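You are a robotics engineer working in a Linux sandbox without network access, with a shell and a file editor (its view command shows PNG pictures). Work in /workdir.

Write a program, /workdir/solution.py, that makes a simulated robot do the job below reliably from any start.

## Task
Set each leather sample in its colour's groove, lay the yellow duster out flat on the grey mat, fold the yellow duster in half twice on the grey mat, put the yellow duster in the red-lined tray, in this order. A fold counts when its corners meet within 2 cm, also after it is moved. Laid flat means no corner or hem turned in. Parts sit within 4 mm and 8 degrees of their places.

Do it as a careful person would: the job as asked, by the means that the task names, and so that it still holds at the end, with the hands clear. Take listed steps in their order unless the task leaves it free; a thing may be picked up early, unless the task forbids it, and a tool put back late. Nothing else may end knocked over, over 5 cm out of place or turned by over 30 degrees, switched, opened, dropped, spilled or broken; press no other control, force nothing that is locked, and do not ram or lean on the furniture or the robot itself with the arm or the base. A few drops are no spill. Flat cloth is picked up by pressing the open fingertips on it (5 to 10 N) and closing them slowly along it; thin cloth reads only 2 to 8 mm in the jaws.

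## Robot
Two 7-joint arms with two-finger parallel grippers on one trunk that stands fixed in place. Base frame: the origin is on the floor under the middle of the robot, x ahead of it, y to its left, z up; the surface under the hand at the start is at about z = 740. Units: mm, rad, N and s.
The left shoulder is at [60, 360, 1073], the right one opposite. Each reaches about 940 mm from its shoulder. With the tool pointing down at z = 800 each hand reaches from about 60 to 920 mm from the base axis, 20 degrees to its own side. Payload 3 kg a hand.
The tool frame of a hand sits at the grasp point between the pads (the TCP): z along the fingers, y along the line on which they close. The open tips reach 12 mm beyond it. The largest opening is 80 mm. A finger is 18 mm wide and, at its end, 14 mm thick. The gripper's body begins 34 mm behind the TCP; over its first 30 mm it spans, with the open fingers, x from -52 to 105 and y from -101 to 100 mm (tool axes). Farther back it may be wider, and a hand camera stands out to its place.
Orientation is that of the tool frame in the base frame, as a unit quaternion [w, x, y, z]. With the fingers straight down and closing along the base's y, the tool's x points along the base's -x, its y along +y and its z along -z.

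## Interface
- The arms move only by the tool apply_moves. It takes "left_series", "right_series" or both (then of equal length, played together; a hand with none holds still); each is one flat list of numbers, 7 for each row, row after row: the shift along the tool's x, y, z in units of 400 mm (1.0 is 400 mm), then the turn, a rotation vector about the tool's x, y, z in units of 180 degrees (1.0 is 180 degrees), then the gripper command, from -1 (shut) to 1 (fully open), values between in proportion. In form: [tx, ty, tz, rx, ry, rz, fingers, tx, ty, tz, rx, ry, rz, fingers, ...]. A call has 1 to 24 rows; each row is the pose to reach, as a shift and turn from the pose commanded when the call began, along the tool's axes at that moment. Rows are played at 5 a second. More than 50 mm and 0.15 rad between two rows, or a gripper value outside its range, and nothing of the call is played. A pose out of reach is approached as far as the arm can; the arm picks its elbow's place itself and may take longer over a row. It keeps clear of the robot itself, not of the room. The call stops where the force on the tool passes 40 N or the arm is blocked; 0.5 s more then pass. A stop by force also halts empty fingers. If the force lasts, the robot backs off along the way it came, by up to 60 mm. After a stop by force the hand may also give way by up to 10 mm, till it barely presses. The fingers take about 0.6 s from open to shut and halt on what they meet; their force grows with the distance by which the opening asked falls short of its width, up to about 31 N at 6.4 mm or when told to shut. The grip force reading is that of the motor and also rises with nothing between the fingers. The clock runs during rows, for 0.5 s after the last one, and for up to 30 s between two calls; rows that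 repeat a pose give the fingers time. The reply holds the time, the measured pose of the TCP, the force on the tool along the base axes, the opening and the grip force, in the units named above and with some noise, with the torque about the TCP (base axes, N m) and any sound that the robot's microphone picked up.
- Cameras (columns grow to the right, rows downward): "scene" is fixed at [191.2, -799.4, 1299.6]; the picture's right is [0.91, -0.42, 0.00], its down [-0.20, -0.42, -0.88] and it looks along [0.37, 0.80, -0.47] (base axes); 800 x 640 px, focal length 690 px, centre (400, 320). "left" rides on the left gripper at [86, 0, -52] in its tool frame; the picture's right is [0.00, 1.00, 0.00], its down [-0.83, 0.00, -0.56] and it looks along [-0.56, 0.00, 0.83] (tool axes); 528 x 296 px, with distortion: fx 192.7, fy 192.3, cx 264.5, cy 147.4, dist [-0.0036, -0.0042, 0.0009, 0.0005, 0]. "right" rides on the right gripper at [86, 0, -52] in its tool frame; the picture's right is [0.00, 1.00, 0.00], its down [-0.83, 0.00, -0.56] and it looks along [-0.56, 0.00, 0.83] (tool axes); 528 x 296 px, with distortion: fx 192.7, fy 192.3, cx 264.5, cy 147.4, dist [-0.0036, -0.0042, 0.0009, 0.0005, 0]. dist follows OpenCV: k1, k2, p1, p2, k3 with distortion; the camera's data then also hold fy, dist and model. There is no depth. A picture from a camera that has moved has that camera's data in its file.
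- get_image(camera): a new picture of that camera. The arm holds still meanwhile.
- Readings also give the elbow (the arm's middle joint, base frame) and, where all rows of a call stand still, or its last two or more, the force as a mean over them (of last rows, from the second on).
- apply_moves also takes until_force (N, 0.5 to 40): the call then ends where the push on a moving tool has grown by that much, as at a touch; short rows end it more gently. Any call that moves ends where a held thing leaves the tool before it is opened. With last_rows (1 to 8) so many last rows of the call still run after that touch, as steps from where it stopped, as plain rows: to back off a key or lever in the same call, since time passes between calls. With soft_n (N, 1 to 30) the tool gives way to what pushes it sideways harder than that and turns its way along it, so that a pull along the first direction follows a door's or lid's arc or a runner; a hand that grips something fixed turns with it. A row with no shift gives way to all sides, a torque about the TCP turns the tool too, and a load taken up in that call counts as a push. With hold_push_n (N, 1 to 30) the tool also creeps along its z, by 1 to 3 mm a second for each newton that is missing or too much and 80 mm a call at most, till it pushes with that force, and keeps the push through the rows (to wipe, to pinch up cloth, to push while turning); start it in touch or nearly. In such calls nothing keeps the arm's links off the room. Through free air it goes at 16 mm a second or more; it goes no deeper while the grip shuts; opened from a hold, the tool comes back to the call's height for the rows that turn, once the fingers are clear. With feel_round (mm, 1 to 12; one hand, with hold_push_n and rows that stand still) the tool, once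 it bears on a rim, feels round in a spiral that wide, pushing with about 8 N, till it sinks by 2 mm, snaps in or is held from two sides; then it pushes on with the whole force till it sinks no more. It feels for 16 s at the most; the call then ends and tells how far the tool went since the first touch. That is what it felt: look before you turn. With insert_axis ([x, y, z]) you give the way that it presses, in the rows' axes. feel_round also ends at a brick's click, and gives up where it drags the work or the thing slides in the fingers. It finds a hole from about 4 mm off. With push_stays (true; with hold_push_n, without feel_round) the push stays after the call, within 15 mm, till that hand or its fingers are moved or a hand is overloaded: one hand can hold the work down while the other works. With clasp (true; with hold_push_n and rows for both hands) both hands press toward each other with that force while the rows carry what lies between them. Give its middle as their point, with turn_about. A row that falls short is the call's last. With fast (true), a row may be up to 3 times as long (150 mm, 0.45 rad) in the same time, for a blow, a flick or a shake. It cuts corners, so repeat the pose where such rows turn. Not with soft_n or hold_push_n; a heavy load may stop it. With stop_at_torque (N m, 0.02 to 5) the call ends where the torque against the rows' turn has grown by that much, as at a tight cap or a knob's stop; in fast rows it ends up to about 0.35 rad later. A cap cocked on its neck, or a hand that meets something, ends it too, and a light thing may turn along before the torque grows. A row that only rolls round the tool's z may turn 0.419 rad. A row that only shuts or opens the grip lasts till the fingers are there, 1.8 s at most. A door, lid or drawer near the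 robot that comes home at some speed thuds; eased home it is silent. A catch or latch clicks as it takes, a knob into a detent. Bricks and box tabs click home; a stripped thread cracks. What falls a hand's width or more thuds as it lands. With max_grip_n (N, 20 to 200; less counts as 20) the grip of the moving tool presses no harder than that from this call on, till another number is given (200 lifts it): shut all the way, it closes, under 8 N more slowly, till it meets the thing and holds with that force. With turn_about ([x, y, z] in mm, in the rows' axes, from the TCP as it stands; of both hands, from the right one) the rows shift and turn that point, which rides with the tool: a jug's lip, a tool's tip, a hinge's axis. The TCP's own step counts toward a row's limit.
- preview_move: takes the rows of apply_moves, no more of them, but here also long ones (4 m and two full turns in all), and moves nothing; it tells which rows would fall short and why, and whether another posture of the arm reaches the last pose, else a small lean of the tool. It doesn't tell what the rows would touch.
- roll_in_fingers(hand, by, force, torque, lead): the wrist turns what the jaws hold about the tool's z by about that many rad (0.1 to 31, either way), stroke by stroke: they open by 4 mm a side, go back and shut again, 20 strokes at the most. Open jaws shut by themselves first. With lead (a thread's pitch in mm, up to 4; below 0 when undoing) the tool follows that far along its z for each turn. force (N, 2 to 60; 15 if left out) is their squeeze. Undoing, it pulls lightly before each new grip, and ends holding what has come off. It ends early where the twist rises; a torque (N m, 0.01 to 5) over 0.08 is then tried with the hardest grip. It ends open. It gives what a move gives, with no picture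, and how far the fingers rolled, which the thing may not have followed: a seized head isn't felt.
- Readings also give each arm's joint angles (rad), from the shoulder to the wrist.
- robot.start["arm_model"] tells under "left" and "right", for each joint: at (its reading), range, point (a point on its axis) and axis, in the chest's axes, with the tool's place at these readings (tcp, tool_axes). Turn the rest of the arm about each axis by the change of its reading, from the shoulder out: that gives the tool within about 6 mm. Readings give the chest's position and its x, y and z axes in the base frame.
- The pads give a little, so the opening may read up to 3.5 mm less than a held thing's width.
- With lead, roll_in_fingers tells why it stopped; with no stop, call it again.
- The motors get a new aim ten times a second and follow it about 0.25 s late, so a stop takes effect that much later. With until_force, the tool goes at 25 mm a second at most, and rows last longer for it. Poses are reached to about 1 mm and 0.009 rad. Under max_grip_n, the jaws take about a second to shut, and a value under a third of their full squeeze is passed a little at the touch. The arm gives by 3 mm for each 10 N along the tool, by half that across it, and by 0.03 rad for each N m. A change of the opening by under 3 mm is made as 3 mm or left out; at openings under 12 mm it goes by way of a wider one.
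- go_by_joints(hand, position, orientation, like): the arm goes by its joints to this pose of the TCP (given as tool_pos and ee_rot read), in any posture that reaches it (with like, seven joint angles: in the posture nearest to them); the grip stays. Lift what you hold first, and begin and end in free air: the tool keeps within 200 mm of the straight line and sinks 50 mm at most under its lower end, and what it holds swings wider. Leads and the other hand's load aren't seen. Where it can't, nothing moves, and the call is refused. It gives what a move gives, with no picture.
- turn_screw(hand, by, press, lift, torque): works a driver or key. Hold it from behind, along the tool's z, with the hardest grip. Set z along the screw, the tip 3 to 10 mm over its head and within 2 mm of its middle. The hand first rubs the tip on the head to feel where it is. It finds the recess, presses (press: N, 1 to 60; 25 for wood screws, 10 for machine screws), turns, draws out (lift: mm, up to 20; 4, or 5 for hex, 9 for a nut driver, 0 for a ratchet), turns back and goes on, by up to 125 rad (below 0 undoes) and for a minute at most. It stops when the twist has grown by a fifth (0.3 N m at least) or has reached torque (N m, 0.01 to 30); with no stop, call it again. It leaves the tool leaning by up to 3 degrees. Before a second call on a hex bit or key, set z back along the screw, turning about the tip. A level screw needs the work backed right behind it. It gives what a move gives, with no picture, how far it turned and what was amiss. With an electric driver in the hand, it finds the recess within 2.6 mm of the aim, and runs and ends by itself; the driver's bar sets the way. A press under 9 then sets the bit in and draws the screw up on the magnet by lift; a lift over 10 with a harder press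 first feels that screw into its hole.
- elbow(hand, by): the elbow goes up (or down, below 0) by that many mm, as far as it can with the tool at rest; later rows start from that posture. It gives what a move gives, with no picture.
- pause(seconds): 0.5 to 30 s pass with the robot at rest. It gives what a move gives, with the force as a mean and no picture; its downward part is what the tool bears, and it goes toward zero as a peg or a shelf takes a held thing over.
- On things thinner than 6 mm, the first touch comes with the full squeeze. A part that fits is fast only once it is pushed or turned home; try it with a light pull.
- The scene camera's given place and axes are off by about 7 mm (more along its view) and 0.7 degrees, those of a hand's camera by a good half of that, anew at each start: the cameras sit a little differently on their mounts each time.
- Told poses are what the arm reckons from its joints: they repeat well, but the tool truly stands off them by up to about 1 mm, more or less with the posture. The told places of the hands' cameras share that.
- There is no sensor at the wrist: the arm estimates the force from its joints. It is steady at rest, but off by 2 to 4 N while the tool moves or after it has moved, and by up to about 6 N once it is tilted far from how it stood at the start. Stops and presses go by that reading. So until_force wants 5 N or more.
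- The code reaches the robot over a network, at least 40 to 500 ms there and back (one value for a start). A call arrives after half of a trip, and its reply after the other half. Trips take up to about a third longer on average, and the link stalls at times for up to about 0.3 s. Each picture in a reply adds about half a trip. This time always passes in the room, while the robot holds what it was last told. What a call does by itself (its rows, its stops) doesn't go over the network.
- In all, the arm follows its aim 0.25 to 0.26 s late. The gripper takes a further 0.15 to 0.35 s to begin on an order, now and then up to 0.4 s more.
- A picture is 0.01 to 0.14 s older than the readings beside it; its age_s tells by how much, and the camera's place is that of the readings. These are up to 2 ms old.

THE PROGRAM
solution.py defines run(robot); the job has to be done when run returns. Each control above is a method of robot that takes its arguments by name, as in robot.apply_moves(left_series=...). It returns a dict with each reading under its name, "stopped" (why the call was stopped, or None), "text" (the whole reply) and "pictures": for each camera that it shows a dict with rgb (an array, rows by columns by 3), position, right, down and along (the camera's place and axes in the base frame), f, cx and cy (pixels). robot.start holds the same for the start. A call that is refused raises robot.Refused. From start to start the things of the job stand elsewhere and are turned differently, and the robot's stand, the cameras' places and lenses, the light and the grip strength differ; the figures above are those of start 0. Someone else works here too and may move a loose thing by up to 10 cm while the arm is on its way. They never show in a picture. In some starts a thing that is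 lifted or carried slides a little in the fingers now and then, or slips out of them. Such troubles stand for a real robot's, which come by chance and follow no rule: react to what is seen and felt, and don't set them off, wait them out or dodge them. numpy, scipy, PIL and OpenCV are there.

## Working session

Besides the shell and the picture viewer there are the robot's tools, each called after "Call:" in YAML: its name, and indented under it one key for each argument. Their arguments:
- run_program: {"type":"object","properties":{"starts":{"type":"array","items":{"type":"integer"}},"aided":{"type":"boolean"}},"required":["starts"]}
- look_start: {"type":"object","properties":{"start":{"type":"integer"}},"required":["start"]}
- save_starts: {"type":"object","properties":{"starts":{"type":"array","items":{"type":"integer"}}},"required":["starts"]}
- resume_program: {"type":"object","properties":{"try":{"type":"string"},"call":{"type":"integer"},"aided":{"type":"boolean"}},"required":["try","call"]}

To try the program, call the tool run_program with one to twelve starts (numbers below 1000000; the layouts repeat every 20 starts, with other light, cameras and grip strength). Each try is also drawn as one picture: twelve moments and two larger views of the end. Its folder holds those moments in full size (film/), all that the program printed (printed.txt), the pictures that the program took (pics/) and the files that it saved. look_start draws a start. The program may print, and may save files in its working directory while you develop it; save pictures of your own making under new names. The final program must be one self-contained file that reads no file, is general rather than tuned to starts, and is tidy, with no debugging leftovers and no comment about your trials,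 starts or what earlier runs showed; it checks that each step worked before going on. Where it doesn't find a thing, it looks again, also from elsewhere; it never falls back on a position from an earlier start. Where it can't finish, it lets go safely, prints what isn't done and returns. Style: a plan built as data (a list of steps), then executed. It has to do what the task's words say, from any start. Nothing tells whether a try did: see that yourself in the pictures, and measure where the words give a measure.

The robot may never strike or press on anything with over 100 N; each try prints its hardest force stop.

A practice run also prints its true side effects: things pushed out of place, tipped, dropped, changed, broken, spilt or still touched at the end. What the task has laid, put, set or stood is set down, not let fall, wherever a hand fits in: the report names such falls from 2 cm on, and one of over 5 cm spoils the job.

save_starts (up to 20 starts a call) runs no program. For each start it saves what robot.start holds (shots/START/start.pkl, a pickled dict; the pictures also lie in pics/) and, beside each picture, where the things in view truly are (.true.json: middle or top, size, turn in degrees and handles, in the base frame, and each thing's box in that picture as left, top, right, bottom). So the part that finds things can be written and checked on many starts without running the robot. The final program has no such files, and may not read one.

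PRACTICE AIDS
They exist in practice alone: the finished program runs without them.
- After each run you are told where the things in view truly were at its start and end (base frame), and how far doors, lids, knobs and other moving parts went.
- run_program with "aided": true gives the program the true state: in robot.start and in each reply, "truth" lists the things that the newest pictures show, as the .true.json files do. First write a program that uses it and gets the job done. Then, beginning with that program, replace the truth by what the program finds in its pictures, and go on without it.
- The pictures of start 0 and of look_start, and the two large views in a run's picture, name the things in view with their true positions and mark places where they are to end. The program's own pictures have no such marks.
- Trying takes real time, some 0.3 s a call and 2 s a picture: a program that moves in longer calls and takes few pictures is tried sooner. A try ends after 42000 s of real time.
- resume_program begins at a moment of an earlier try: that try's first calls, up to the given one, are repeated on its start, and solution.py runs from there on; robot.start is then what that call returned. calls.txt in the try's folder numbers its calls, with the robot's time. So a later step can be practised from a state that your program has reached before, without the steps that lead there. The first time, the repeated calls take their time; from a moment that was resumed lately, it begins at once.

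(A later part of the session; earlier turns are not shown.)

```bash
cd /workdir/src && cat cloth.py
```

```text
# ---------------------------------------------------------------- the duster: grips and strokes

HANDS = (("left", 1), ("right", -1))


class ClothHands:
    """The ways in which the hands look at, take, lay down and smooth the duster."""

    DEPTH = 36.0            # how far from its edge a scoop holds the cloth
    SEARCH_SPOTS = ((150, 280), (0, 0), (-60, 280), (100, -200), (220, 420))

    def __init__(self, site):
        self.site, self.arms = site, site.arms
        self.spot = None        # where the duster is thought to be
        self.outline = None     # as last seen; None once the duster has been handled
        self.hitches = 0        # since the duster was last laid out

    def holds(self, side):
        return self.arms.grip[side] < 8 and self.arms.width(side) > 0.7

    def look_down(self, spot, distance, side="left"):
        """A view of the spot from as nearly straight above as the arm reaches."""
        site = self.site
        poses = [vantage(at(spot, site.table), distance, site.mat[2], pitch, 44) for pitch in range(23, -18, -5)]
        site.travel(side, next((pose for pose in poses if within_reach(side, pose)), poses[-1]), 90)
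        return self.arms.look(side)

    def survey(self, distance=430):
        """The duster's whole outline, seen from above with the hands out of the way."""
        site = self.site
        site.stand_back(["right"])
        for spot in [self.spot] * (self.spot is not None) + [site.point(*spot) for spot in self.SEARCH_SPOTS]:
            for _ in range(3):
                outline = trace_duster(self.look_down(spot, distance), site.table + 4)
                if outline is None:
                    break
                centred = length(outline.middle - spot[:2]) < distance / 5
                spot = outline.middle
                if outline.whole and centred:
                    self.spot = spot
                    dbg_cloth(self, outline)  #DBG
                    return outline
                distance += 0 if outline.whole or not centred else 70
        raise Hitch("the yellow duster is not found")

    def glance(self, side, spot):
        """The outline as far as this hand sees it while the other one holds on to the duster."""
        outline = trace_duster(self.look_down(spot, 400, side), self.site.table + 4)
        if outline is None or not any(map(self.holds, SIDES)):
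            raise Hitch("the duster is not where it was laid")
        dbg_cloth(self, outline)  #DBG
        return outline

    @staticmethod
    def footprint(spot, turn, opening):
        """Two rows of points along the way that the fingertips sweep, from the back of one to the back of the other."""
        across = np.r_[-opening / 2 - 14, np.linspace(-opening / 2, opening / 2, 7), opening / 2 + 14]
        return placed([[(x, y) for y in across] for x in (-9, 9)], np.r_[spot[:2], turn[0]])

    def room(self, points):
        """How far the points stay from the tray's walls and the board."""
        site = self.site
        walls = np.abs(square_distance(local(points, site.tray), TRAY_HALF_SIZE - TRAY_WALL / 2)) - TRAY_WALL / 2
        return min(walls.min(), square_distance(local(points, site.board), BOARD_HALF_SIZE).min())

    def fingers_fit(self, spot, turn, opening):
        """Whether fingertips set down round the spot can shut without meeting the tray, the board or the mat's edge."""
        tips = self.footprint(spot, turn, opening)
        beyond_mat = on_mat(tips, self.site.mat).min(0)
        return self.room(tips) > 4 and (opening < 15 or beyond_mat[1:-1].max() < -2 or beyond_mat.min() > 2)

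    def first_fit(self, spots, turn, opening):
        return next((spot for spot in spots if self.fingers_fit(spot, turn, opening)), spots[0])

    def can_pinch(self, side, spot, turn, opening=44):
        return within_reach(side, tips_to(at(spot, self.site.table), turn)) and self.fingers_fit(spot, turn, opening)

    def press(self, side, spot, turn, opening, hover=50):
        """Sets the fingertips on the cloth at the spot. Returns the TCP's place at the touch."""
        site, arms = self.site, self.arms
        if not self.fingers_fit(spot, turn, opening):
            raise Hitch("the tray or the board is in the fingers' way")
        spot = spot[:2] - TIP * attitude(turn)[:2, 2]
        level = site.contact[side] + 9 * math.sin(math.radians(abs(turn[1])))
        if square_distance(local(spot, site.tray), TRAY_HALF_SIZE) < 0:
            level += TRAY_FLOOR
        site.travel(side, To(at(spot, level + 12), turn, opening), hover + TIP)
        return arms.touch(side, spot, turn, level - 4, level + 8)

    def gather(self, drift, turns):
        """Shuts the pressed fingertips of the hands {side: turn} slowly along the cloth; drift steers where they meet."""
        arms = self.arms
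        starts = {side: arms.pos(side) - (0, 0, 1) for side in turns}
        if len(turns) > 1: print(*('z%.1f' % (arms.pos(side)[2] - self.site.contact[side]) for side in turns), end=' ')  #DBG
        opening = max(arms.grip[side] for side in turns)
        sweep = [(width, 0) for width in np.linspace(opening, 12, 1 + round((opening - 12) / 4))]
        clamp = [(0, rise) for rise in (1, 1.5, 2, 2, 2.5, 2.5, 3, 3)]
        for stroke, rub in ((sweep, 0.6), (clamp, 0.3), ([(0, 6), (0, 8)], 0)):
            arms.move({side: [To(starts[side] + at(drift, 0) * (opening - max(width, 3)) / 2 + (0, 0, rise)
                                 + rub * (-1) ** i * attitude(turn)[:, 0], turn, width)
                              for i, (width, rise) in enumerate(stroke)] for side, turn in turns.items()})
            if P.get('v'): [arms.look(side, 'g') for side in turns]; cs()  #DBG
        print(*('w%.1f' % arms.width(side) for side in turns), end=' ')  #DBG
        return all(map(self.holds, turns))

    def pinch(self, side, spot, turn, opening=44, drift=(0, 0), hover=50):
        self.press(side, spot, turn, opening, hover)
        return self.gather(drift, {side: turn})

    def scoop(self, grasps, outward, lean):
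        """Takes all layers at {side: (point of their edge, turn)}: one fingertip pins them, the other pushes them up."""
        turns = {side: leaning(turn, outward, lean) for side, (_, turn) in grasps.items()}
        for side, (edge, _) in grasps.items():
            spots = [edge + (shift - self.DEPTH / 2) * outward for shift in (4, 2, 0, -2)]
            self.press(side, self.first_fit(spots, turns[side], self.DEPTH + 8), turns[side], self.DEPTH + 8, 14)
        if not self.gather(-outward, turns):
            raise Hitch("the fingers did not catch the layers")

    def stretch(self, sides, onward):
        """Opens the pressed fingertips so that one pins the layers while the other one smooths them onward."""
        arms = self.arms
        starts = {side: arms.pos(side) for side in sides}
        for stroke in ([(width, 0) for width in range(18, 79, 4)], [(78, 35)]):
            arms.move({side: [To(starts[side] + at((width / 2 - 7) * onward, rise), grip=width) for width, rise in stroke]
                       for side in sides}, 10)

    def drop_edge(self, onward):
        """Lets go of a scooped edge, which points onward."""
        self.arms.move({side: [To(self.arms.pos(side) + at(shift * onward, rise), grip=width)
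                               for shift, rise, width in ((6, -1, 14), (16, -1, 34), (15, 0, 34), (13, 32, 34))]
                        for side in SIDES}, 10)

    def catch(self, side, spot, turn, inward, opening=44, drift=0.0, hover=50):
        """Pinches the cloth at the spot or, failing that, farther inward."""
        depth = 0
        while depth < 48:
            if not self.fingers_fit(spot + depth * inward, turn, opening):
                depth += 2
            elif self.pinch(side, spot + depth * inward, turn, opening, drift * (depth < 10) * inward, hover):
                return
            else:
                depth += 16
        raise Hitch("the fingers did not catch the cloth")

    @staticmethod
    def across(along, natural):
        """The turn at which the fingers shut across a direction; of the two ways round, the one nearer to natural."""
        return natural + wrap(bearing(along) - natural, 180), 0, 0

    def corner_grasp(self, corner, edge, natural):
        """The spot and the turn for taking a corner by one of its edges, with one fingertip beside the cloth."""
        along, turn = corner.hems[edge], self.across(corner.hems[edge], natural)
        spots = [corner.tip + inset * along + 12 * corner.inward(edge) for inset in (16, 21, 26, 31)]
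        return self.first_fit(spots, turn, 44), turn

    def take_corner(self, side, corner, edge, natural):
        self.catch(side, *self.corner_grasp(corner, edge, natural), corner.inward(edge), drift=0.75)

    def release(self, side):
        here = self.arms.pos(side)
        self.arms.go(side, To(grip=20), To(grip=50), To(here + (0, 0, 1), grip=60), To(here + (0, 0, 70)), step=20)

    def pair(self, frame, x, z, span, grip=None, pitch=0.0, lean=0.0):
        """Both hands facing each other, span apart across the frame's x axis, toward which their wrists lean."""
        return {side: To(at(placed(vec(x, sign * span / 2), frame), self.site.table + z),
                         leaning((frame[2] - sign * 90, pitch, 0), heading(frame[2]), lean), grip) for side, sign in HANDS}

    def both(self, *pairs, step):
        self.arms.move({side: [pair[side] for pair in pairs] for side in SIDES}, step)

    def between_hands(self):
        """The frame of pair() that the hands stand in, and their span."""
        left, right = (self.arms.pos(side)[:2] for side in SIDES)
        return np.r_[(left + right) / 2, wrap(bearing(left - right) - 90)], length(left - right)

    def raise_and_carry(self, frame, x, z, span, pitch=0.0, lean=0.0, rise_first=1.0):
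        """Lifts what both hands hold and takes it to x of the frame; a share rise_first of the lift comes first."""
        low = self.arms.pos("left")[2] - self.site.table
        start = np.r_[self.between_hands()[0], low + rise_first * (z - low), 0]
        goal = np.r_[placed(vec(x, 0), frame), frame[2], z, lean]
        count = max(4, math.ceil(abs(goal[2] - start[2]) / 6))
        self.both(*(self.pair(between[:3], 0, between[3], span, None, pitch, between[4])
                    for between in np.linspace(start, goal, count + 1)), step=24)

    def wipe_off(self, frame, x, span, distance):
        """Opens the fingers while they stroke on by the distance, which smooths the part that they held."""
        way = np.sign(distance)
        self.both(*(self.pair(frame, x + shift, z, span, grip) for shift, z, grip in (
            (2 * way, 23, 15), (4 * way, 23, 40), (0.65 * distance, 21, 60), (distance, 21, 60), (distance, 60, 60))),
            step=10)

    def let_go(self):
        """Lowers whatever the hands hold to just over the table, opens them and raises them."""
        site, arms = self.site, self.arms
        self.outline = None
        self.hitches += 1
        holding = [side for side in SIDES if self.holds(side)]
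        if holding:
            shift = site.point(0, 0) - np.mean([arms.pos(side) for side in holding], axis=0)
            shift *= min(arms.pos(side)[2] for side in holding) > site.table + 100
            arms.move({side: [To(at(arms.pos(side) + shift, arms.pos(side)[2])),
                              To(at(arms.pos(side) + shift, site.table + 45))] for side in holding}, step=25)
        arms.move({side: [To(arms.pos(side) + (0, 0, 4), grip=30), To(grip=60), To(arms.pos(side) + (0, 0, 5)),
                          To(site.raised(side))] for side in SIDES}, step=25)


# ---------------------------------------------------------------- the duster: spreading, folding, putting away

class Folder(ClothHands):
    """Lays the duster out flat, folds it twice and puts it in the tray."""

    FAR_LIMIT = 165.0   # how far beyond the mat's middle a low hand may go
    NEAR_LIMIT = 315.0  # how near to the robot's middle low hands can face each other
    EASY_REACH = 580.0  # how far from the robot's middle one hand works best behind the other
    SKEW = -3.0         # lets the lower layer peep out where the second fold takes hold
    PITCH = -16.0       # keeps the wrists apart when the hands work close together

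    def __init__(self, site):
        super().__init__(site)
        self.folds = 0
        self.meeting = (-1, 1)  # the place, as in Outline.box_corners, where the folded duster's own corners meet

    def seen(self):
        if self.outline is None:
            self.outline = self.survey(260 if self.folds else 430)
        return self.outline

    def handle(self):
        """The present outline, which is forgotten since the duster is about to be moved."""
        outline, self.outline = self.seen(), None
        return outline

    def find_tray(self):
        site = self.site
        site.stand_back(["right"])
        for spot in [site.tray] * (site.tray is not None) + [site.point(*spot) for spot in self.SEARCH_SPOTS[2::-1]]:
            for distance in (340, 260, 260):
                pose = spot_tray(self.look_down(spot, distance), site.table)
                if pose is None:
                    break
                if distance < 300 and length(pose[:2] - spot[:2]) < 25:
                    site.tray = pose
                    return
                spot = pose
        raise Hitch("the red-lined tray is not found")

    def lane(self):
        """The frame along whose x axis the duster is laid: on the mat, and between the board and the tray."""
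        site = self.site
        square = np.array([(1, 1), (1, -1), (-1, 1), (-1, -1)])
        right = local(placed(square * BOARD_HALF_SIZE, site.board), site.mat)[:, 1].max() + 168
        left = local(placed(square * TRAY_HALF_SIZE, site.tray), site.mat)[:, 1].min() - 168
        y = np.clip(-0.2 * site.mat[1], right, left) if right < left else (right + left) / 2
        return np.r_[site.point(0, np.clip(y, -45, 55))[:2], site.mat[2]]

    # ---- from a heap to an open sheet

    def trail(self, heap):
        """Lets the duster hang from one of its tips and lays it down in a line. Returns the way to its tail, and its length."""
        site, arms = self.site, self.arms
        # A folded duster opens best from where its corners meet. After a hitch, another side is tried.
        bias = 0.2 * heading(bearing(self.meeting) + 100 * self.hitches)
        offsets = heap.points - heap.middle
        for tip in heap.points[np.argsort(-np.linalg.norm(offsets, axis=1) - offsets @ bias)]:
            inward = unit(heap.middle - tip)
            spot, turn = tip + 28 * inward, self.across(leftward(inward), -20)
            if self.can_pinch("left", spot, turn):
                break
        else:
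            raise Hitch("the duster is out of reach")
        print('tip', dbg_corner(tip), end=' ')  #DBG
        self.catch("left", spot, turn, inward, hover=90)
        here, start, end = arms.pos("left"), site.point(-70, -90, 390), site.point(140, 300, 30)
< truncated lines 276-288 >
...its lowest point is always a corner."""
        site, arms, lane = self.site, self.arms, self.lane()
        tailward, drop = self.trail(self.handle())
        rope = self.glance("right", site.point(0, 20))
        first = rope.corner(rope.farthest(tailward), 45)
        print('A', round(first.angle), np.round(first.runs), round(first.blunt), round(length(first.tip - arms.pos("left")[:2])), dbg_corner(first.tip), end=' ')  #DBG
        if length(first.tip - arms.pos("left")[:2]) < 190:
            raise Hitch("no corner has come free")
        self.take_corner("right", first, int(np.argmax(first.runs)), site.mat[2] + 70)
        self.hang_and_lay(lane, max(drop - 35, self.between_hands()[1]), 130, -13)
        self.release("left")

        sail = self.glance("left", placed(vec(0, 60), lane))
        held = arms.pos("right")[:2]
        second = sail.corner(sail.farthest(-heading(lane[2])), 50)
        print('D', round(second.angle), np.round(second.runs), round(second.blunt), round(length(second.tip - held)), dbg_corner(second.tip), end=' ')  #DBG
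        if length(second.tip - held) < 200:
            raise Hitch("no second corner has come free")
        # Two corners may lie on each other here; with both fingertips on the cloth only the upper one is caught.
        edge = second.edge_toward(held)
        spot = second.tip + 24 * second.hems[edge] + 36 * second.inward(edge)
        yaw = self.across(second.hems[edge], site.mat[2] - 50)[0]
        self.catch("left", spot, (yaw, -6.5, 0), second.inward(edge), 40)
        self.lay_out()

    def hang_and_lay(self, frame, widest, end, pitch=0.0):
        """Hangs the duster from both hands, pulls it taut and draws it down on to the mat, to x = end of the frame."""
        start = end - 320
        self.raise_and_carry(frame, start, 295, self.between_hands()[1], rise_first=0.4)
        print('span %.0f' % self.between_hands()[1], end='>')  #DBG
        taut = self.arms.move({side: [pose] for side, pose in self.pair(frame, start, 295, widest).items()}, 3, until_force=5.5)
        span = self.between_hands()[1] - 4 * taut
        print('%.0f' % span, end=' ')  #DBG
        self.both(self.pair(frame, start, 294, span), self.pair(frame, end - 40, 38, span, pitch=pitch),
                  self.pair(frame, end, 23, span, pitch=pitch), step=22)
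        self.spot = placed(vec(end - 130, 0), frame)
        return span

    def lay_out(self):
        """Lays down the duster, held by the corners of a hem."""
        lane, end = self.lane(), self.FAR_LIMIT - 40
        self.wipe_off(lane, end, self.hang_and_lay(lane, 264, end), 40)
        self.hitches = 0

    # ---- from an open sheet to a flat one

    def is_flat(self):
        return self.lies_flat() and abs(self.seen().skew() - self.SKEW) < 7

    def lies_flat(self):
        outline = self.seen()
        corners = outline.box_corners().values()
        return (outline.cover > 0.95 and outline.box()[1].min() > DUSTER_SIDE - 8 and outline.dent() < 11
                and all(corner.flaw < 8 for corner in corners) and on_mat(outline.points, self.site.mat).max() < 15)

    def smooth(self, hem, shifts):
        """Strokes the corners of a hem down with the shut fingertips, and draws them on by {side: shift}."""
        site, arms = self.site, self.arms
        turns = {side: hem.turn(sign) for side, sign in HANDS}
        spots = {side: self.first_fit([hem.ends[side].tip - inset * sign * hem.along - 11 * hem.outward
                                       for inset in range(9, 40, 3)], turns[side], 0) for side, sign in HANDS}
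        if not all(self.can_pinch(side, spots[side], turns[side], 0) for side in SIDES):
            return
        arms.move({side: [To(at(spots[side] - 20 * sign * hem.along - 36 * hem.outward, site.contact[side] + rise), turns[side], 0)
                          for rise in (60, 12)] for side, sign in HANDS})
        arms.move({side: [To(at(spots[side] - 16 * sign * hem.along - 30 * hem.outward, site.contact[side] + 5)),
                          To(at(spots[side], site.contact[side] + 4.5))] for side, sign in HANDS}, step=6)
        starts = {side: arms.touch(side, spots[side], turns[side], site.contact[side] - 4, site.contact[side] + 8)
                  for side in SIDES}
        ends = {side: starts[side] + at(shifts[side] + 2 * sign * hem.along, -0.5) for side, sign in HANDS}
        arms.move({side: [To(starts[side] - (0, 0, 0.5)), To(ends[side]), To(ends[side] + (0, 0, 6)), To(ends[side] + (0, 0, 60))]
                   for side in SIDES}, step=10)

    def draw_straight(self):
        """Draws the sheet toward the robot by its near corners, which turns out its far hem and lines it up with the lane."""
        hem, lane = self.handle().hems()["near"], self.lane()
        room = [min(172 + local(end.tip, self.site.mat)[0], length(end.tip - SHOULDERS[side][:2]) - 285)
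                for side, end in hem.ends.items()]
        pull, middle = np.clip(min(room), 2, 45), local(hem.middle, lane)
        faults = {side: vec(local(end.tip, lane)[0] - middle[0], middle[1]) for side, end in hem.ends.items()}
        self.smooth(hem, {side: placed(vec(-pull, 0) - np.clip(faults[side], -pull / 3, pull / 3), vec(0, 0, lane[2]))
                          for side in SIDES})

    def square_up(self):
        """Smooths the far corners, and slides them along their hem till the sheet is square."""
        for _ in range(3):
            outline = self.handle()
            hem = outline.hems()["far"]
            shift = 4 * hem.outward + np.clip(self.SKEW - outline.skew(), -20, 20) * hem.along
            self.smooth(hem, dict.fromkeys(SIDES, shift))
            if abs(self.seen().skew() - self.SKEW) < 4 or not self.lies_flat():
                return

    def grasps(self, hem):
        """For each hand, the corner of the hem, the edge to take it by and the yaw to come near."""
        return {side: (hem.ends[side], hem.ends[side].edge_toward(hem.ends[side].tip - sign * hem.along), hem.turn(sign)[0])
                for side, sign in HANDS}

    def lay_again(self, hem):
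        """Takes the sheet up by the corners of a hem and lays it down afresh."""
        site = self.site
        self.handle()
        self.arms.move({side: [To(site.clear_of_leaflet(at(hem.ends[side].tip, site.table + 90)), hem.turn(sign), 44)]
                        for side, sign in HANDS})
        for side, grasp in self.grasps(hem).items():
            self.take_corner(side, *grasp)
        self.lay_out()

    def spread(self):
        """Brings the duster one stage nearer to lying flat."""
        self.folds = 0
        if self.site.tray is None:
            self.find_tray()
        outline = self.seen()
        hems = outline.hems()
        # The far hem is the one that was held last: if that did not make the sheet flat, another one is better.
        flaws = {place: hem.flaw + 5 * (place == "far") for place, hem in hems.items()
                 if all(self.can_pinch(side, *self.corner_grasp(*grasp)) for side, grasp in self.grasps(hem).items())}
        place = min(flaws, key=flaws.get, default=None)
        print('flaws', {k: round(v) for k, v in flaws.items()}, end=' ')  #DBG
        if outline.cover < 0.58 or place is None or flaws[place] > 70 or self.hitches > 1:
            self.open_up()
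        else:
            self.lay_again(hems[place])
        outline = self.seen()
        near = outline.hems()["near"]
        if outline.cover > 0.88 and near.flaw < 30 and abs(local(outline.middle, self.lane())[1]) < 15:
            self.draw_straight()
            self.square_up()

    # ---- folding

    def lies_folded(self, folds):
        """Whether the duster has been folded that often, and no layer or corner stands out from the others."""
        if self.folds != folds:
            return False
        outline = self.seen()
        excess = np.sort(outline.box()[1]) - DUSTER_SIDE * vec(0.5, 1 / folds)
        return excess.max() < 30 and excess.min() > -20 and outline.cover * 2 ** folds > 0.85

    def is_folded(self, folds):
        return self.lies_folded(folds) and on_mat(self.seen().points, self.site.mat).max() < 25

    def is_put_away(self):
        return self.lies_folded(2) and square_distance(local(self.seen().points, self.site.tray), TRAY_HALF_SIZE).max() < -2

    def crease_place(self, lane):
        """Where along the lane the first fold is set down, so that the hands have reach and room for the second one."""
        def drawback(x):
            spots = placed([(x - back, self.DEPTH / 2 - 4 - DUSTER_SIDE / 2) for back in (0, 111)], lane)
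            room = min(self.room(self.footprint(spot, (lane[2], 0, 0), self.DEPTH + 8)) for spot in spots)
            return abs(lane[0] + x - self.EASY_REACH) + 12 * max(12 - room, 0)

        return min(range(-60, 71, 5), key=drawback)

    def fold_first(self):
        """Lifts the sheet by the middles of its side hems, and draws it down doubled till the hems trail behind."""
        site, outline, lane = self.site, self.handle(), self.lane()
        corners = outline.box_corners()
        middles = {side: outline.nearest((corners[1, sign].tip + corners[-1, sign].tip) / 2) for side, sign in HANDS}
        along = unit(middles["left"] - middles["right"])
        turns = {side: (bearing(along) - 90 - sign * 90, 0, 0) for side, sign in HANDS}
        self.arms.move({side: [To(at(middles[side], site.table + 90), turns[side], 46)] for side in SIDES})
        # The far half will be the lower layer, which has the longer way round the crease.
        for side, sign in HANDS:
            self.catch(side, middles[side] - 18 * sign * along + 5 * leftward(along), turns[side], -sign * along, 46)
        span, end = self.between_hands()[1] - 1, self.crease_place(lane)
        start = max(end - 260, self.NEAR_LIMIT - lane[0])
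        print('end', end, end=' ')  #DBG
        self.raise_and_carry(lane, start, 165, span)
        self.both(*(self.pair(lane, x, z, span) for x, z in ((start, 164), (start + 10, 142), (start + 140, 40), (end, 23))),
                  step=15)
        self.wipe_off(lane, end, span, 45)
        self.spot, self.folds = placed(vec(end - 55, 0), lane), 1

    def take_right_side(self, outline, lean):
        """Scoops up the folded duster's right side at both ends. Returns {side: -1 for the near hand, 1 for the far one}."""
        site, corners, yaw = self.site, outline.box_corners(), outline.box()[0][2]
        ahead, onward = heading(yaw), heading(yaw + 90)
        places = {side: -sign if self.lane()[1] < 0 else sign for side, sign in HANDS}
        grasps, ways = {}, {}
        for side, sign in HANDS:
            x = places[side]
            grasps[side] = edge, turn = corners[x, -1].tip - (19 * x + 1) * ahead, (yaw - sign * 90 * (x + 1), self.PITCH, 0)
            ways[side] = [To(site.clear_of_leaflet(at(edge + 70 * x * ahead + 80 * sign * onward, site.table + 130)), turn, 44),
                          To(at(edge + 30 * x * ahead + 14 * onward, site.table + 90)),
                          To(at(edge + 4 * x * ahead + 14 * onward, site.table + 40))]
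        self.arms.move(ways)
        self.scoop(grasps, -onward, lean)
        return places

    def fold_second(self):
        """Turns the strip's right half over like a page: one hand has both hems' corners, the other one the crease."""
        site, arms, outline = self.site, self.arms, self.handle()
        corners, yaw = outline.box_corners(), outline.box()[0][2]
        ahead, onward = heading(yaw), heading(yaw + 90)
        places = self.take_right_side(outline, 2.2)
        starts = {side: arms.tips(side) for side in SIDES}
        ends = {side: at(corners[x, 1].tip - (19 * x + 3) * ahead - (self.DEPTH + 10) * onward, site.table + 13)
                for side, x in places.items()}
        turns = {side: arms.turn(side) for side in SIDES}
        arms.move({side: [tips_to(starts[side] + (ends[side] - starts[side]) * (1 - x) / 2 + (0, 0, 88 * z), turns[side])
                          for x, z in map(heading, range(15, 181, 15))] for side in SIDES}, step=20)
        self.drop_edge(onward)
        tell(self, 'open')  #DBG
        turns = {side: leaning(turns[side], onward, 1.2) for side in SIDES}
        arms.move({side: [tips_to(ends[side] + at(-28 * onward, 32), turns[side], 14)] for side in SIDES})
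        for side in SIDES:
            self.press(side, ends[side][:2] - 28 * onward, turns[side], 14, 14)
        self.stretch(SIDES, onward)
        arms.move({side: [To(arms.pos(side) + at(30 * x * ahead - 80 * onward, 110))] for side, x in places.items()})
        self.spot, self.folds, self.meeting = outline.middle + 75 * onward, 2, (-1, 1)
        self.tidy()

    def tidy(self):
        """Strokes a flap of the folded duster's top layer back toward where the corners meet, and pats these down."""
        outline = self.handle()
        tip = outline.box_corners()[self.meeting].tip
        inward = unit(outline.middle - tip)
        turn = self.across(leftward(inward), 0)
        for depth in (175, 130, 85, 65) if outline.inner_edges() > 100 else ():
            if self.room(self.footprint(tip + (depth - 32) * inward, turn, 78)) > 4:
                self.press("left", tip + depth * inward, leaning(turn, inward, 1), 14, 38)
                self.stretch(["left"], -inward)
                tell(self, 'st')  #DBG
        if self.fingers_fit(tip + 22 * inward, turn, 0):
            self.press("left", tip + 22 * inward, turn, 0, 38)
            self.arms.wait(3)
        closeups(self, tip, inward)  #DBG

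    def put_away(self):
        """Lifts the folded duster by its second crease, which encloses all layers, and lays it in the tray."""
        site, arms, pitch = self.site, self.arms, self.PITCH
        self.outline = None
        self.find_tray()
        outline = self.handle()
        (_, _, yaw), (_, width) = outline.box()
        places = self.take_right_side(outline, 3.0)
        span, onward = self.between_hands()[1] - 1, heading(yaw + 90)
        arms.move({side: [To(at(arms.pos(side)[:2] + shift * onward, site.table + z)) for shift, z in ((35, 100), (65, 175))]
                   for side in SIDES}, step=22)
        tell(self, 'up')  #DBG
        # Leaning wrists keep the arms off the trunk. The tray's near rim combs the layers straight.
        self.raise_and_carry(site.tray, -86, 175, span, pitch, 25)
        tell(self, 'hang')  #DBG
        last = width / 2 - self.DEPTH + 2
        self.both(*(self.pair(site.tray, x, z, span, None, pitch, lean) for x, z, lean in (
            (-84, 130, 25), (-60, 90, 22), (last - 30, 50, 12), (last, 26, 0))), step=14)
        self.drop_edge(heading(site.tray[2]))
        self.both(self.pair(site.tray, last + 40, 150, span + 160), step=40)
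        self.spot, self.meeting = site.tray[:2], (-1, -places["left"])
        closeups(self, placed(75 * vec(*self.meeting), site.tray), -unit(self.meeting))  #DBG
```

```bash
cd /workdir/src && sed -n 272,292p cloth.py; cat shape.py site.py plan.py
```

```text
            raise Hitch("the duster is out of reach")
        print('tip', dbg_corner(tip), end=' ')  #DBG
        self.catch("left", spot, turn, inward, hover=90)
        here, start, end = arms.pos("left"), site.point(-70, -90, 390), site.point(140, 300, 30)
        start -= overreach("left", start, (-30, 0, 0))
        arms.go("left", To(at(here + 0.2 * (start - here), site.table + 200)),
                To(at(here + 0.5 * (start - here), start[2]), (-30, 0, 0)), To(start), step=30)
        arms.go("right", To(at(start - (0, 230, 0), site.table + 175), (90, -28, 0), 44))
        drop = hanging_length(arms.look("right"), arms.tips("left"))
        print('hang', drop, end=' ')  #DBG
        arms.go("left", To(at((start + end) / 2, site.table + 230)), To(at(end + 0.08 * (start - end), end[2] + 15)), To(end),
                step=30)
        self.spot = site.point(60, 130)
        return unit((start - end)[:2]), drop

    def open_up(self):
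        """Finds two corners of one hem by letting the duster hang, since its lowest point is always a corner."""
        site, arms, lane = self.site, self.arms, self.lane()
        tailward, drop = self.trail(self.handle())
        rope = self.glance("right", site.point(0, 20))
        first = rope.corner(rope.farthest(tailward), 45)


# ---------------------------------------------------------------- seeing: duster and tray

DUSTER_SIDE = 298.0
TRAY_HALF_SIZE, TRAY_WALL, TRAY_FLOOR, TRAY_HEIGHT = 100.0, 6.0, 4.0, 24.0


class Corner(namedtuple("Corner", "tip hems runs blunt")):
    """A corner of an outline: the ways of its two edges, how far each runs straight, and how much its tip lacks."""

    @property
    def angle(self):
        return math.degrees(math.acos(np.clip(self.hems[0] @ self.hems[1], -1, 1)))

    @property
    def flaw(self):
        """How much, roughly in mm, it differs from a square corner that lies flat."""
        return self.blunt + max(abs(self.angle - 90) - 5, 0) / 2

    def edge_toward(self, point):
        """Which of the two edges leads toward the point."""
        return int(np.argmax(np.array(self.hems) @ (point[:2] - self.tip)))

    def inward(self, edge):
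        """The direction from that edge into the cloth."""
        return leftward(self.hems[edge]) * (1 if edge == 0 else -1)


class Hem(namedtuple("Hem", "ends along outward")):
    """A side of the sheet: the corner for each hand, the way from the right one to the left one, and the way out."""

    @property
    def middle(self):
        return (self.ends["left"].tip + self.ends["right"].tip) / 2

    @property
    def flaw(self):
        """How much, roughly in mm, it differs from a whole hem that lies flat."""
        left, right = self.ends["left"], self.ends["right"]
        return left.flaw + right.flaw + max(DUSTER_SIDE - 6 - length(left.tip - right.tip), 0) / 1.5

    def turn(self, sign):
        """The turn of the left (sign 1) or right (-1) hand at which it faces the other along the hem."""
        return wrap(bearing(self.along) - 90) - sign * 90, 0, 0


class Outline:
    """The duster's silhouette from above, as points 2 mm apart, counter-clockwise."""

    SPACING = 2.0

    def __init__(self, border, whole, view, z):
        walked = np.r_[0, np.cumsum(np.linalg.norm(np.diff(border, axis=0, append=border[:1]), axis=1))]
        steps = np.arange(0, walked[-1], self.SPACING)
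        self.points = np.stack([np.interp(steps, walked[:-1], border[:, i]) for i in (0, 1)], -1)
        self.whole, self.view, self.z = whole, view, z
        moments = cv2.moments(self.points.astype(np.float32))
        self.middle = vec(moments["m10"], moments["m01"]) / moments["m00"]
        self.cover = moments["m00"] / DUSTER_SIDE ** 2

    def farthest(self, direction):
        return self.points[np.argmax(self.points @ direction[:2])]

    def nearest(self, point):
        return self.points[np.argmin(np.linalg.norm(self.points - point[:2], axis=1))]

    def corner(self, near, reach=60.0):
        """The corner at the outline's point nearest to near, from lines along the next reach mm on both sides."""
        index = np.argmin(np.linalg.norm(self.points - near[:2], axis=1))
        lines, runs = [], []
        for sense in (1, -1):
            ahead = np.roll(self.points, -index, axis=0)[::sense][:len(self.points) // 2]
            part = ahead[min(5, len(ahead) - 3):round(reach / self.SPACING)]
            way = np.linalg.svd(part - part.mean(0))[2][0]
            lines.append((part.mean(0), way * np.sign(way @ (part[-1] - part[0]))))
            runs.append(self.straight_run(ahead[3:]))
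        (first, first_way), (second, second_way) = lines
        tip = self.points[index]
        if abs(first_way @ second_way) < 0.8:
            tip = first + first_way * ((second - first) @ leftward(second_way)) / (first_way @ leftward(second_way))
        return Corner(tip, (first_way, second_way), runs, np.linalg.norm(self.points - tip, axis=1).min())

    @staticmethod
    def straight_run(points):
        """How far the points follow a nearly straight line from the first."""
        run = 0.0
        for count in range(6, len(points), 3):
            chord = points[count] - points[0]
            if np.abs((points[:count] - points[0]) @ leftward(unit(chord))).max() > 3 + length(chord) / 25:
                break
            run = length(chord)
        return run

    def box(self):
        """The pose, within 45 degrees of the base's axes, and the size of the tightest rectangle round the outline."""
        yaw = wrap(cv2.minAreaRect(self.points.astype(np.float32))[2], 90)
        own = local(self.points, vec(0, 0, yaw))
        return np.r_[placed((own.max(0) + own.min(0)) / 2, vec(0, 0, yaw)), yaw], np.ptp(own, axis=0)

    def box_corners(self):
        """The outline's corners by their place: {(x sign, y sign): Corner}."""
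        yaw = self.box()[0][2]
        return {signs: self.corner(self.farthest(placed(signs, vec(0, 0, yaw))), 80)
                for signs in ((1, 1), (-1, 1), (-1, -1), (1, -1))}

    def hems(self):
        """The outline's sides by their place; at the left and right ones, that side's hand has the far corner."""
        corners, hems = self.box_corners(), {}
        for place, left, right in (("far", (1, 1), (1, -1)), ("near", (-1, 1), (-1, -1)),
                                   ("left", (1, 1), (-1, 1)), ("right", (-1, -1), (1, -1))):
            way = corners[left].tip - corners[right].tip
            along = way / max(length(way), 1e-6)
            hems[place] = Hem({"left": corners[left], "right": corners[right]}, along,
                              leftward(along) * (-1 if place == "far" else 1))
        return hems

    def skew(self):
        """How far the far hem lies to the left of where it would in a rectangle."""
        far, near = (self.hems()[place] for place in ("far", "near"))
        return (far.middle - near.middle) @ unit(far.along + near.along)

    def dent(self):
        """How far the outline strays from the straight lines between its four corners."""
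        tips = np.array([corner.tip for corner in self.box_corners().values()], np.float32)
        return max(abs(cv2.pointPolygonTest(tips, tuple(point), True)) for point in self.points[::3])

    def inner_edges(self):
        """The area (square mm) of dark lines well inside the outline, as cast by a turned-in corner or a short layer."""
        plan = Plan(self.view, self.middle, 400, self.z, 1.0)
        light = np.log(plan.rgb.mean(-1) + 8)
        xx, xy, yy = (ndimage.gaussian_filter(light, 1.8, order=order) for order in ((2, 0), (1, 1), (0, 2)))
        hollow = (xx + yy) / 2 + np.hypot((xx - yy) / 2, xy)
        cells = np.round(self.points - plan.origin)[:, ::-1].astype(np.int32)
        depth = ndimage.distance_transform_edt(cv2.fillPoly(np.zeros(light.shape, np.uint8), [cells], 1))
        return int(np.sum((hollow > 0.0062) & (depth > 14)))


def is_yellow(rgb):
    _, red, yellow = np.moveaxis(tones(rgb), -1, 0)
    return (red > -0.15) & (yellow - 1.5 * np.maximum(red, 0.1) > 0.36)


def hanging_length(view, top):
    """How far the duster hangs down from the point, as seen from the side; what is above the picture counts as cloth."""
    drops, sideways = np.arange(150, 400, 2), at(leftward(unit((top - view.eye)[:2])), 0)
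    pixels = view.project(top + np.arange(-80, 81, 2)[:, None] * sideways - drops[:, None, None] * vec(0, 0, 1))
    return drops[(view.shows(pixels) & is_yellow(view.colours(pixels))).sum(1) > 1].max(initial=200)


def trace_duster(view, z):
    """The outline of the duster in a view, taken at the level z, or None."""
    plan = Plan(view, view.eye, 1200, z, 1.5)
    yellow = plan.seen & is_yellow(plan.rgb)
    labels, count = ndimage.label(ndimage.binary_opening(yellow, iterations=2))
    sizes = np.bincount(labels.ravel())[1:] * plan.scale ** 2
    if count == 0 or sizes.max() < 3000:
        return None
    cloth = ndimage.binary_fill_holes(labels == 1 + np.argmax(sizes))
    cloth = ndimage.binary_dilation(cloth, iterations=4, mask=yellow)
    # On the dark mat the true edge lies where the colour is half way, which is farther in.
    shine = plan.rgb[..., :2].mean(-1) - plan.rgb[..., 2]
    cloth &= (shine > 0.5 * ndimage.maximum_filter(shine, 7)) | ndimage.binary_erosion(cloth, iterations=3)
    border = max(cv2.findContours(cloth.astype(np.uint8), cv2.RETR_EXTERNAL, cv2.CHAIN_APPROX_NONE)[0], key=len)
    border = ndimage.gaussian_filter1d(plan.point(border[:, 0, ::-1]), 1.0, axis=0, mode="wrap")
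    return Outline(border, plan.seen[ndimage.binary_dilation(cloth, iterations=3)].all(), view, z)


def spot_tray(view, table):
    """The pose of the tray with the red lining, or None."""
    plan = Plan(view, view.eye, 1200, table + TRAY_FLOOR, 2.5)
    light, red, yellow = np.moveaxis(tones(plan.rgb), -1, 0)
    lining = plan.seen & (red > 0.38) & (yellow < red - 0.05) & (light < view.white() - 0.7)

    def shape(points):
        distance = square_distance(points, TRAY_HALF_SIZE - TRAY_WALL)
        return share((distance < 0) & (distance > -20)) - share((distance > 0) & (distance < 12))

    pose, score = plan.peak(*plan.match(lining, shape, 160, range(-45, 45, 2)))
    spot_tray.info = score  #DBG
    return pose if score > 0.4 else None


# ---------------------------------------------------------------- the workplace

class Site:
    """The arms, and what is known of the table that they work on."""

    SURVEY_SPOTS = ((540, 0), (620, 150), (620, -150), (420, 150), (420, -150))

    def __init__(self, robot):
        self.arms = Arms(robot)
        self.table = USUAL_TABLE
        self.mat = None
        self.leaflet = None
        self.board = None
        self.tray = None
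        self.contact = {}       # each hand's TCP height when its fingertips touch the mat
        self.calibrated = False

    def point(self, x, y, z=None):
        """A point given in the mat's frame, with its height over the table."""
        return at(placed(vec(x, y), self.mat), self.table + (MAT_THICKNESS if z is None else z))

    def raised(self, side, height=130):
        """The hand's place, but at least that high over the table."""
        here = self.arms.pos(side)
        return at(here, max(here[2], self.table + height))

    def rest(self, side):
        """The pose in which a hand waits, out on its own side."""
        y = (450 if side == "left" else -450) + (0 if self.mat is None else self.mat[1] / 2)
        return To(vec(400, y, self.table + 260), (0, 0, 0))

    def stand_back(self, sides=SIDES):
        """Raises both hands, and takes the given ones to their rest."""
        self.arms.move({side: [To(self.raised(side))] for side in SIDES})
        for side in SIDES:
            self.arms.untwist(side, self.rest(side))
        self.arms.move({side: [self.rest(side)] for side in sides})

    def has_bearings(self):
        return self.calibrated

    def get_bearings(self):
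        """Finds the mat, feels its height with each hand, and calibrates each hand's camera on its edges."""
        arms, poses = self.arms, []
        for side, other, sign in (("left", "right", -1), ("right", "left", 1)):
            self.stand_back([other])
            arms.go(side, To(self.raised(side, 300), grip=44))
            if self.mat is None:
                self.mat = self.search_mat(side)
            views = []
            for x, y, distance, yaw, pitch in ((0, 0, 450, 0, 23), (0, 0, 340, 90, 23), (70, 0, 300, 165, 23),
                                               (90, 20, 210, 90, 0), (110, 0, 210, 0, 0)):
                arms.go(side, vantage(self.point(x, sign * y), distance, sign * yaw, pitch))
                views.append(arms.look(side))
            arms.gain[side] = grey_gain(views[0], self.mat, self.point(0, 0)[2])
            self.feel_mat(side)
            views = [View(view.picture, np.zeros(6), arms.gain[side]) for view in views]
            try:
                pose, arms.mount[side] = calibrate(views, self.mat, self.contact[side] - TIP)
            except Hitch:
                self.mat = None
                raise
            poses.append(pose)
            self.mat = np.mean(poses, axis=0)
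            print(side, "[]", self.contact[side], end=" ")  #DBG
        self.table = np.mean(list(self.contact.values())) - TIP - MAT_THICKNESS
        self.calibrated = True

    def search_mat(self, side):
        for spot in self.SURVEY_SPOTS:
            self.arms.go(side, vantage(at(spot, self.table), 470, 0))
            pose = spot_mat(self.arms.look(side), self.table + MAT_THICKNESS)
            if pose is not None:
                return pose
        raise Hitch("the grey mat is not found")

    def feel_mat(self, side):
        spot, level = self.point(0, 40), self.table + MAT_THICKNESS + TIP
        self.arms.go(side, To(at(spot, level + 40), (0, 0, 0)), To(at(spot, level + 12)))
        self.contact[side] = self.arms.touch(side, spot, (0, 0, 0), level - 12, level + 6)[2]
        self.arms.go(side, To(at(spot, level + 100)))

    def clearance(self, pos, turn):
        """How far the hand's body stays in front of the leaflet at this pose."""
        if self.leaflet is None:
            return math.inf
        body = [(x, sign * y, -34) for x, y in ((-52, 25), (-30, 101), (30, 101), (108, 25)) for sign in (-1, 1)]
        points = pos + np.array(body) @ attitude(turn).T
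        own = local(points, self.leaflet)
        gaps = LEAFLET_SLOPE * (points[:, 2] - self.table) - own[:, 0]
        return gaps.min() if np.abs(own[:, 1]).min() < LEAFLET_HALF_WIDTH + 20 else math.inf

    def clear_of_leaflet(self, pos):
        """The position, moved away from the leaflet as far as an upright hand needs to turn freely."""
        if self.leaflet is None:
            return pos
        lack = local(pos, self.leaflet)[0] + 128 - LEAFLET_SLOPE * (pos[2] + 34 - self.table)
        return pos - max(lack, 0) * at(heading(self.leaflet[2]), 0)

    def travel(self, side, pose, height):
        """Takes a hand to the pose, rising to that height over the table first, and keeps it off the leaflet."""
        raised = self.raised(side, height)
        over = at(pose.pos, max(pose.pos[2], self.table + height))
        self.arms.go(side, To(raised), To(self.clear_of_leaflet(raised)),
                     pose._replace(pos=self.clear_of_leaflet(over)), To(over), pose)
        if pose.pos[2] > self.table + 130:
            self.arms.untwist(side, pose)


# ---------------------------------------------------------------- the plan

# A step's act is repeated, at most so many attempts, till its done holds; let_go frees the hands after a hitch.
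# A step that builds on the one before it goes back to that one if its result has been lost.
Step = namedtuple("Step", "goal done act let_go attempts builds_on", defaults=(False,))


def build_plan(site, sorter, folder):
    samples = len(GROOVE_APEXES)
    return [
        Step("find the grey mat", site.has_bearings, site.get_bearings, site.stand_back, 4),
        *(Step(f"set leather sample {count} of {samples} in its groove",
               partial(sorter.seated, count), sorter.set_next, sorter.let_go, 8) for count in range(1, samples + 1)),
        Step("lay the duster out flat on the mat", folder.is_flat, folder.spread, folder.let_go, 30),
        Step("fold the duster in half", partial(folder.is_folded, 1), folder.fold_first, folder.let_go, 8, True),
        Step("fold the duster in half again", partial(folder.is_folded, 2), folder.fold_second, folder.let_go, 7, True),
        Step("put the duster in the red-lined tray", folder.is_put_away, folder.put_away, folder.let_go, 6, True),
        Step("see that the samples still sit in their grooves", sorter.still_seated, sorter.set_next, sorter.let_go, 4),
    ]


def persist(action):
    """Carries out a move to safety, and takes it up again if it is stopped."""
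    for _ in range(3):
        try:
            return action()
        except Hitch as hitch:
            print(f"While letting go: {hitch}")


def execute(plan):
    """Works through the plan, and returns the steps that are not done."""
    left, index = [step.attempts for step in plan], 0
    while index < len(plan):
        step = plan[index]
        try:
            if step.done():
                index += 1
                continue
            if left[index] and step.builds_on and not plan[index - 1].done():
                index -= 1
                continue
            if left[index]:
                print('\n>>', step.act.__name__, end=': ')  #DBG
                step.act()
        except Hitch as hitch:
            print(f"Could not {step.goal} yet: {hitch}")
            persist(step.let_go)
        if not left[index]:
            break
        left[index] -= 1
    return plan[index:]


def run(robot):
    site = Site(robot)
    undone = execute(build_plan(site, Sorter(site), Folder(site)))
    persist(site.stand_back)
    for step in undone:
        print(f"Not done: {step.goal}")
    if not undone:
        print("The job is done.")
```

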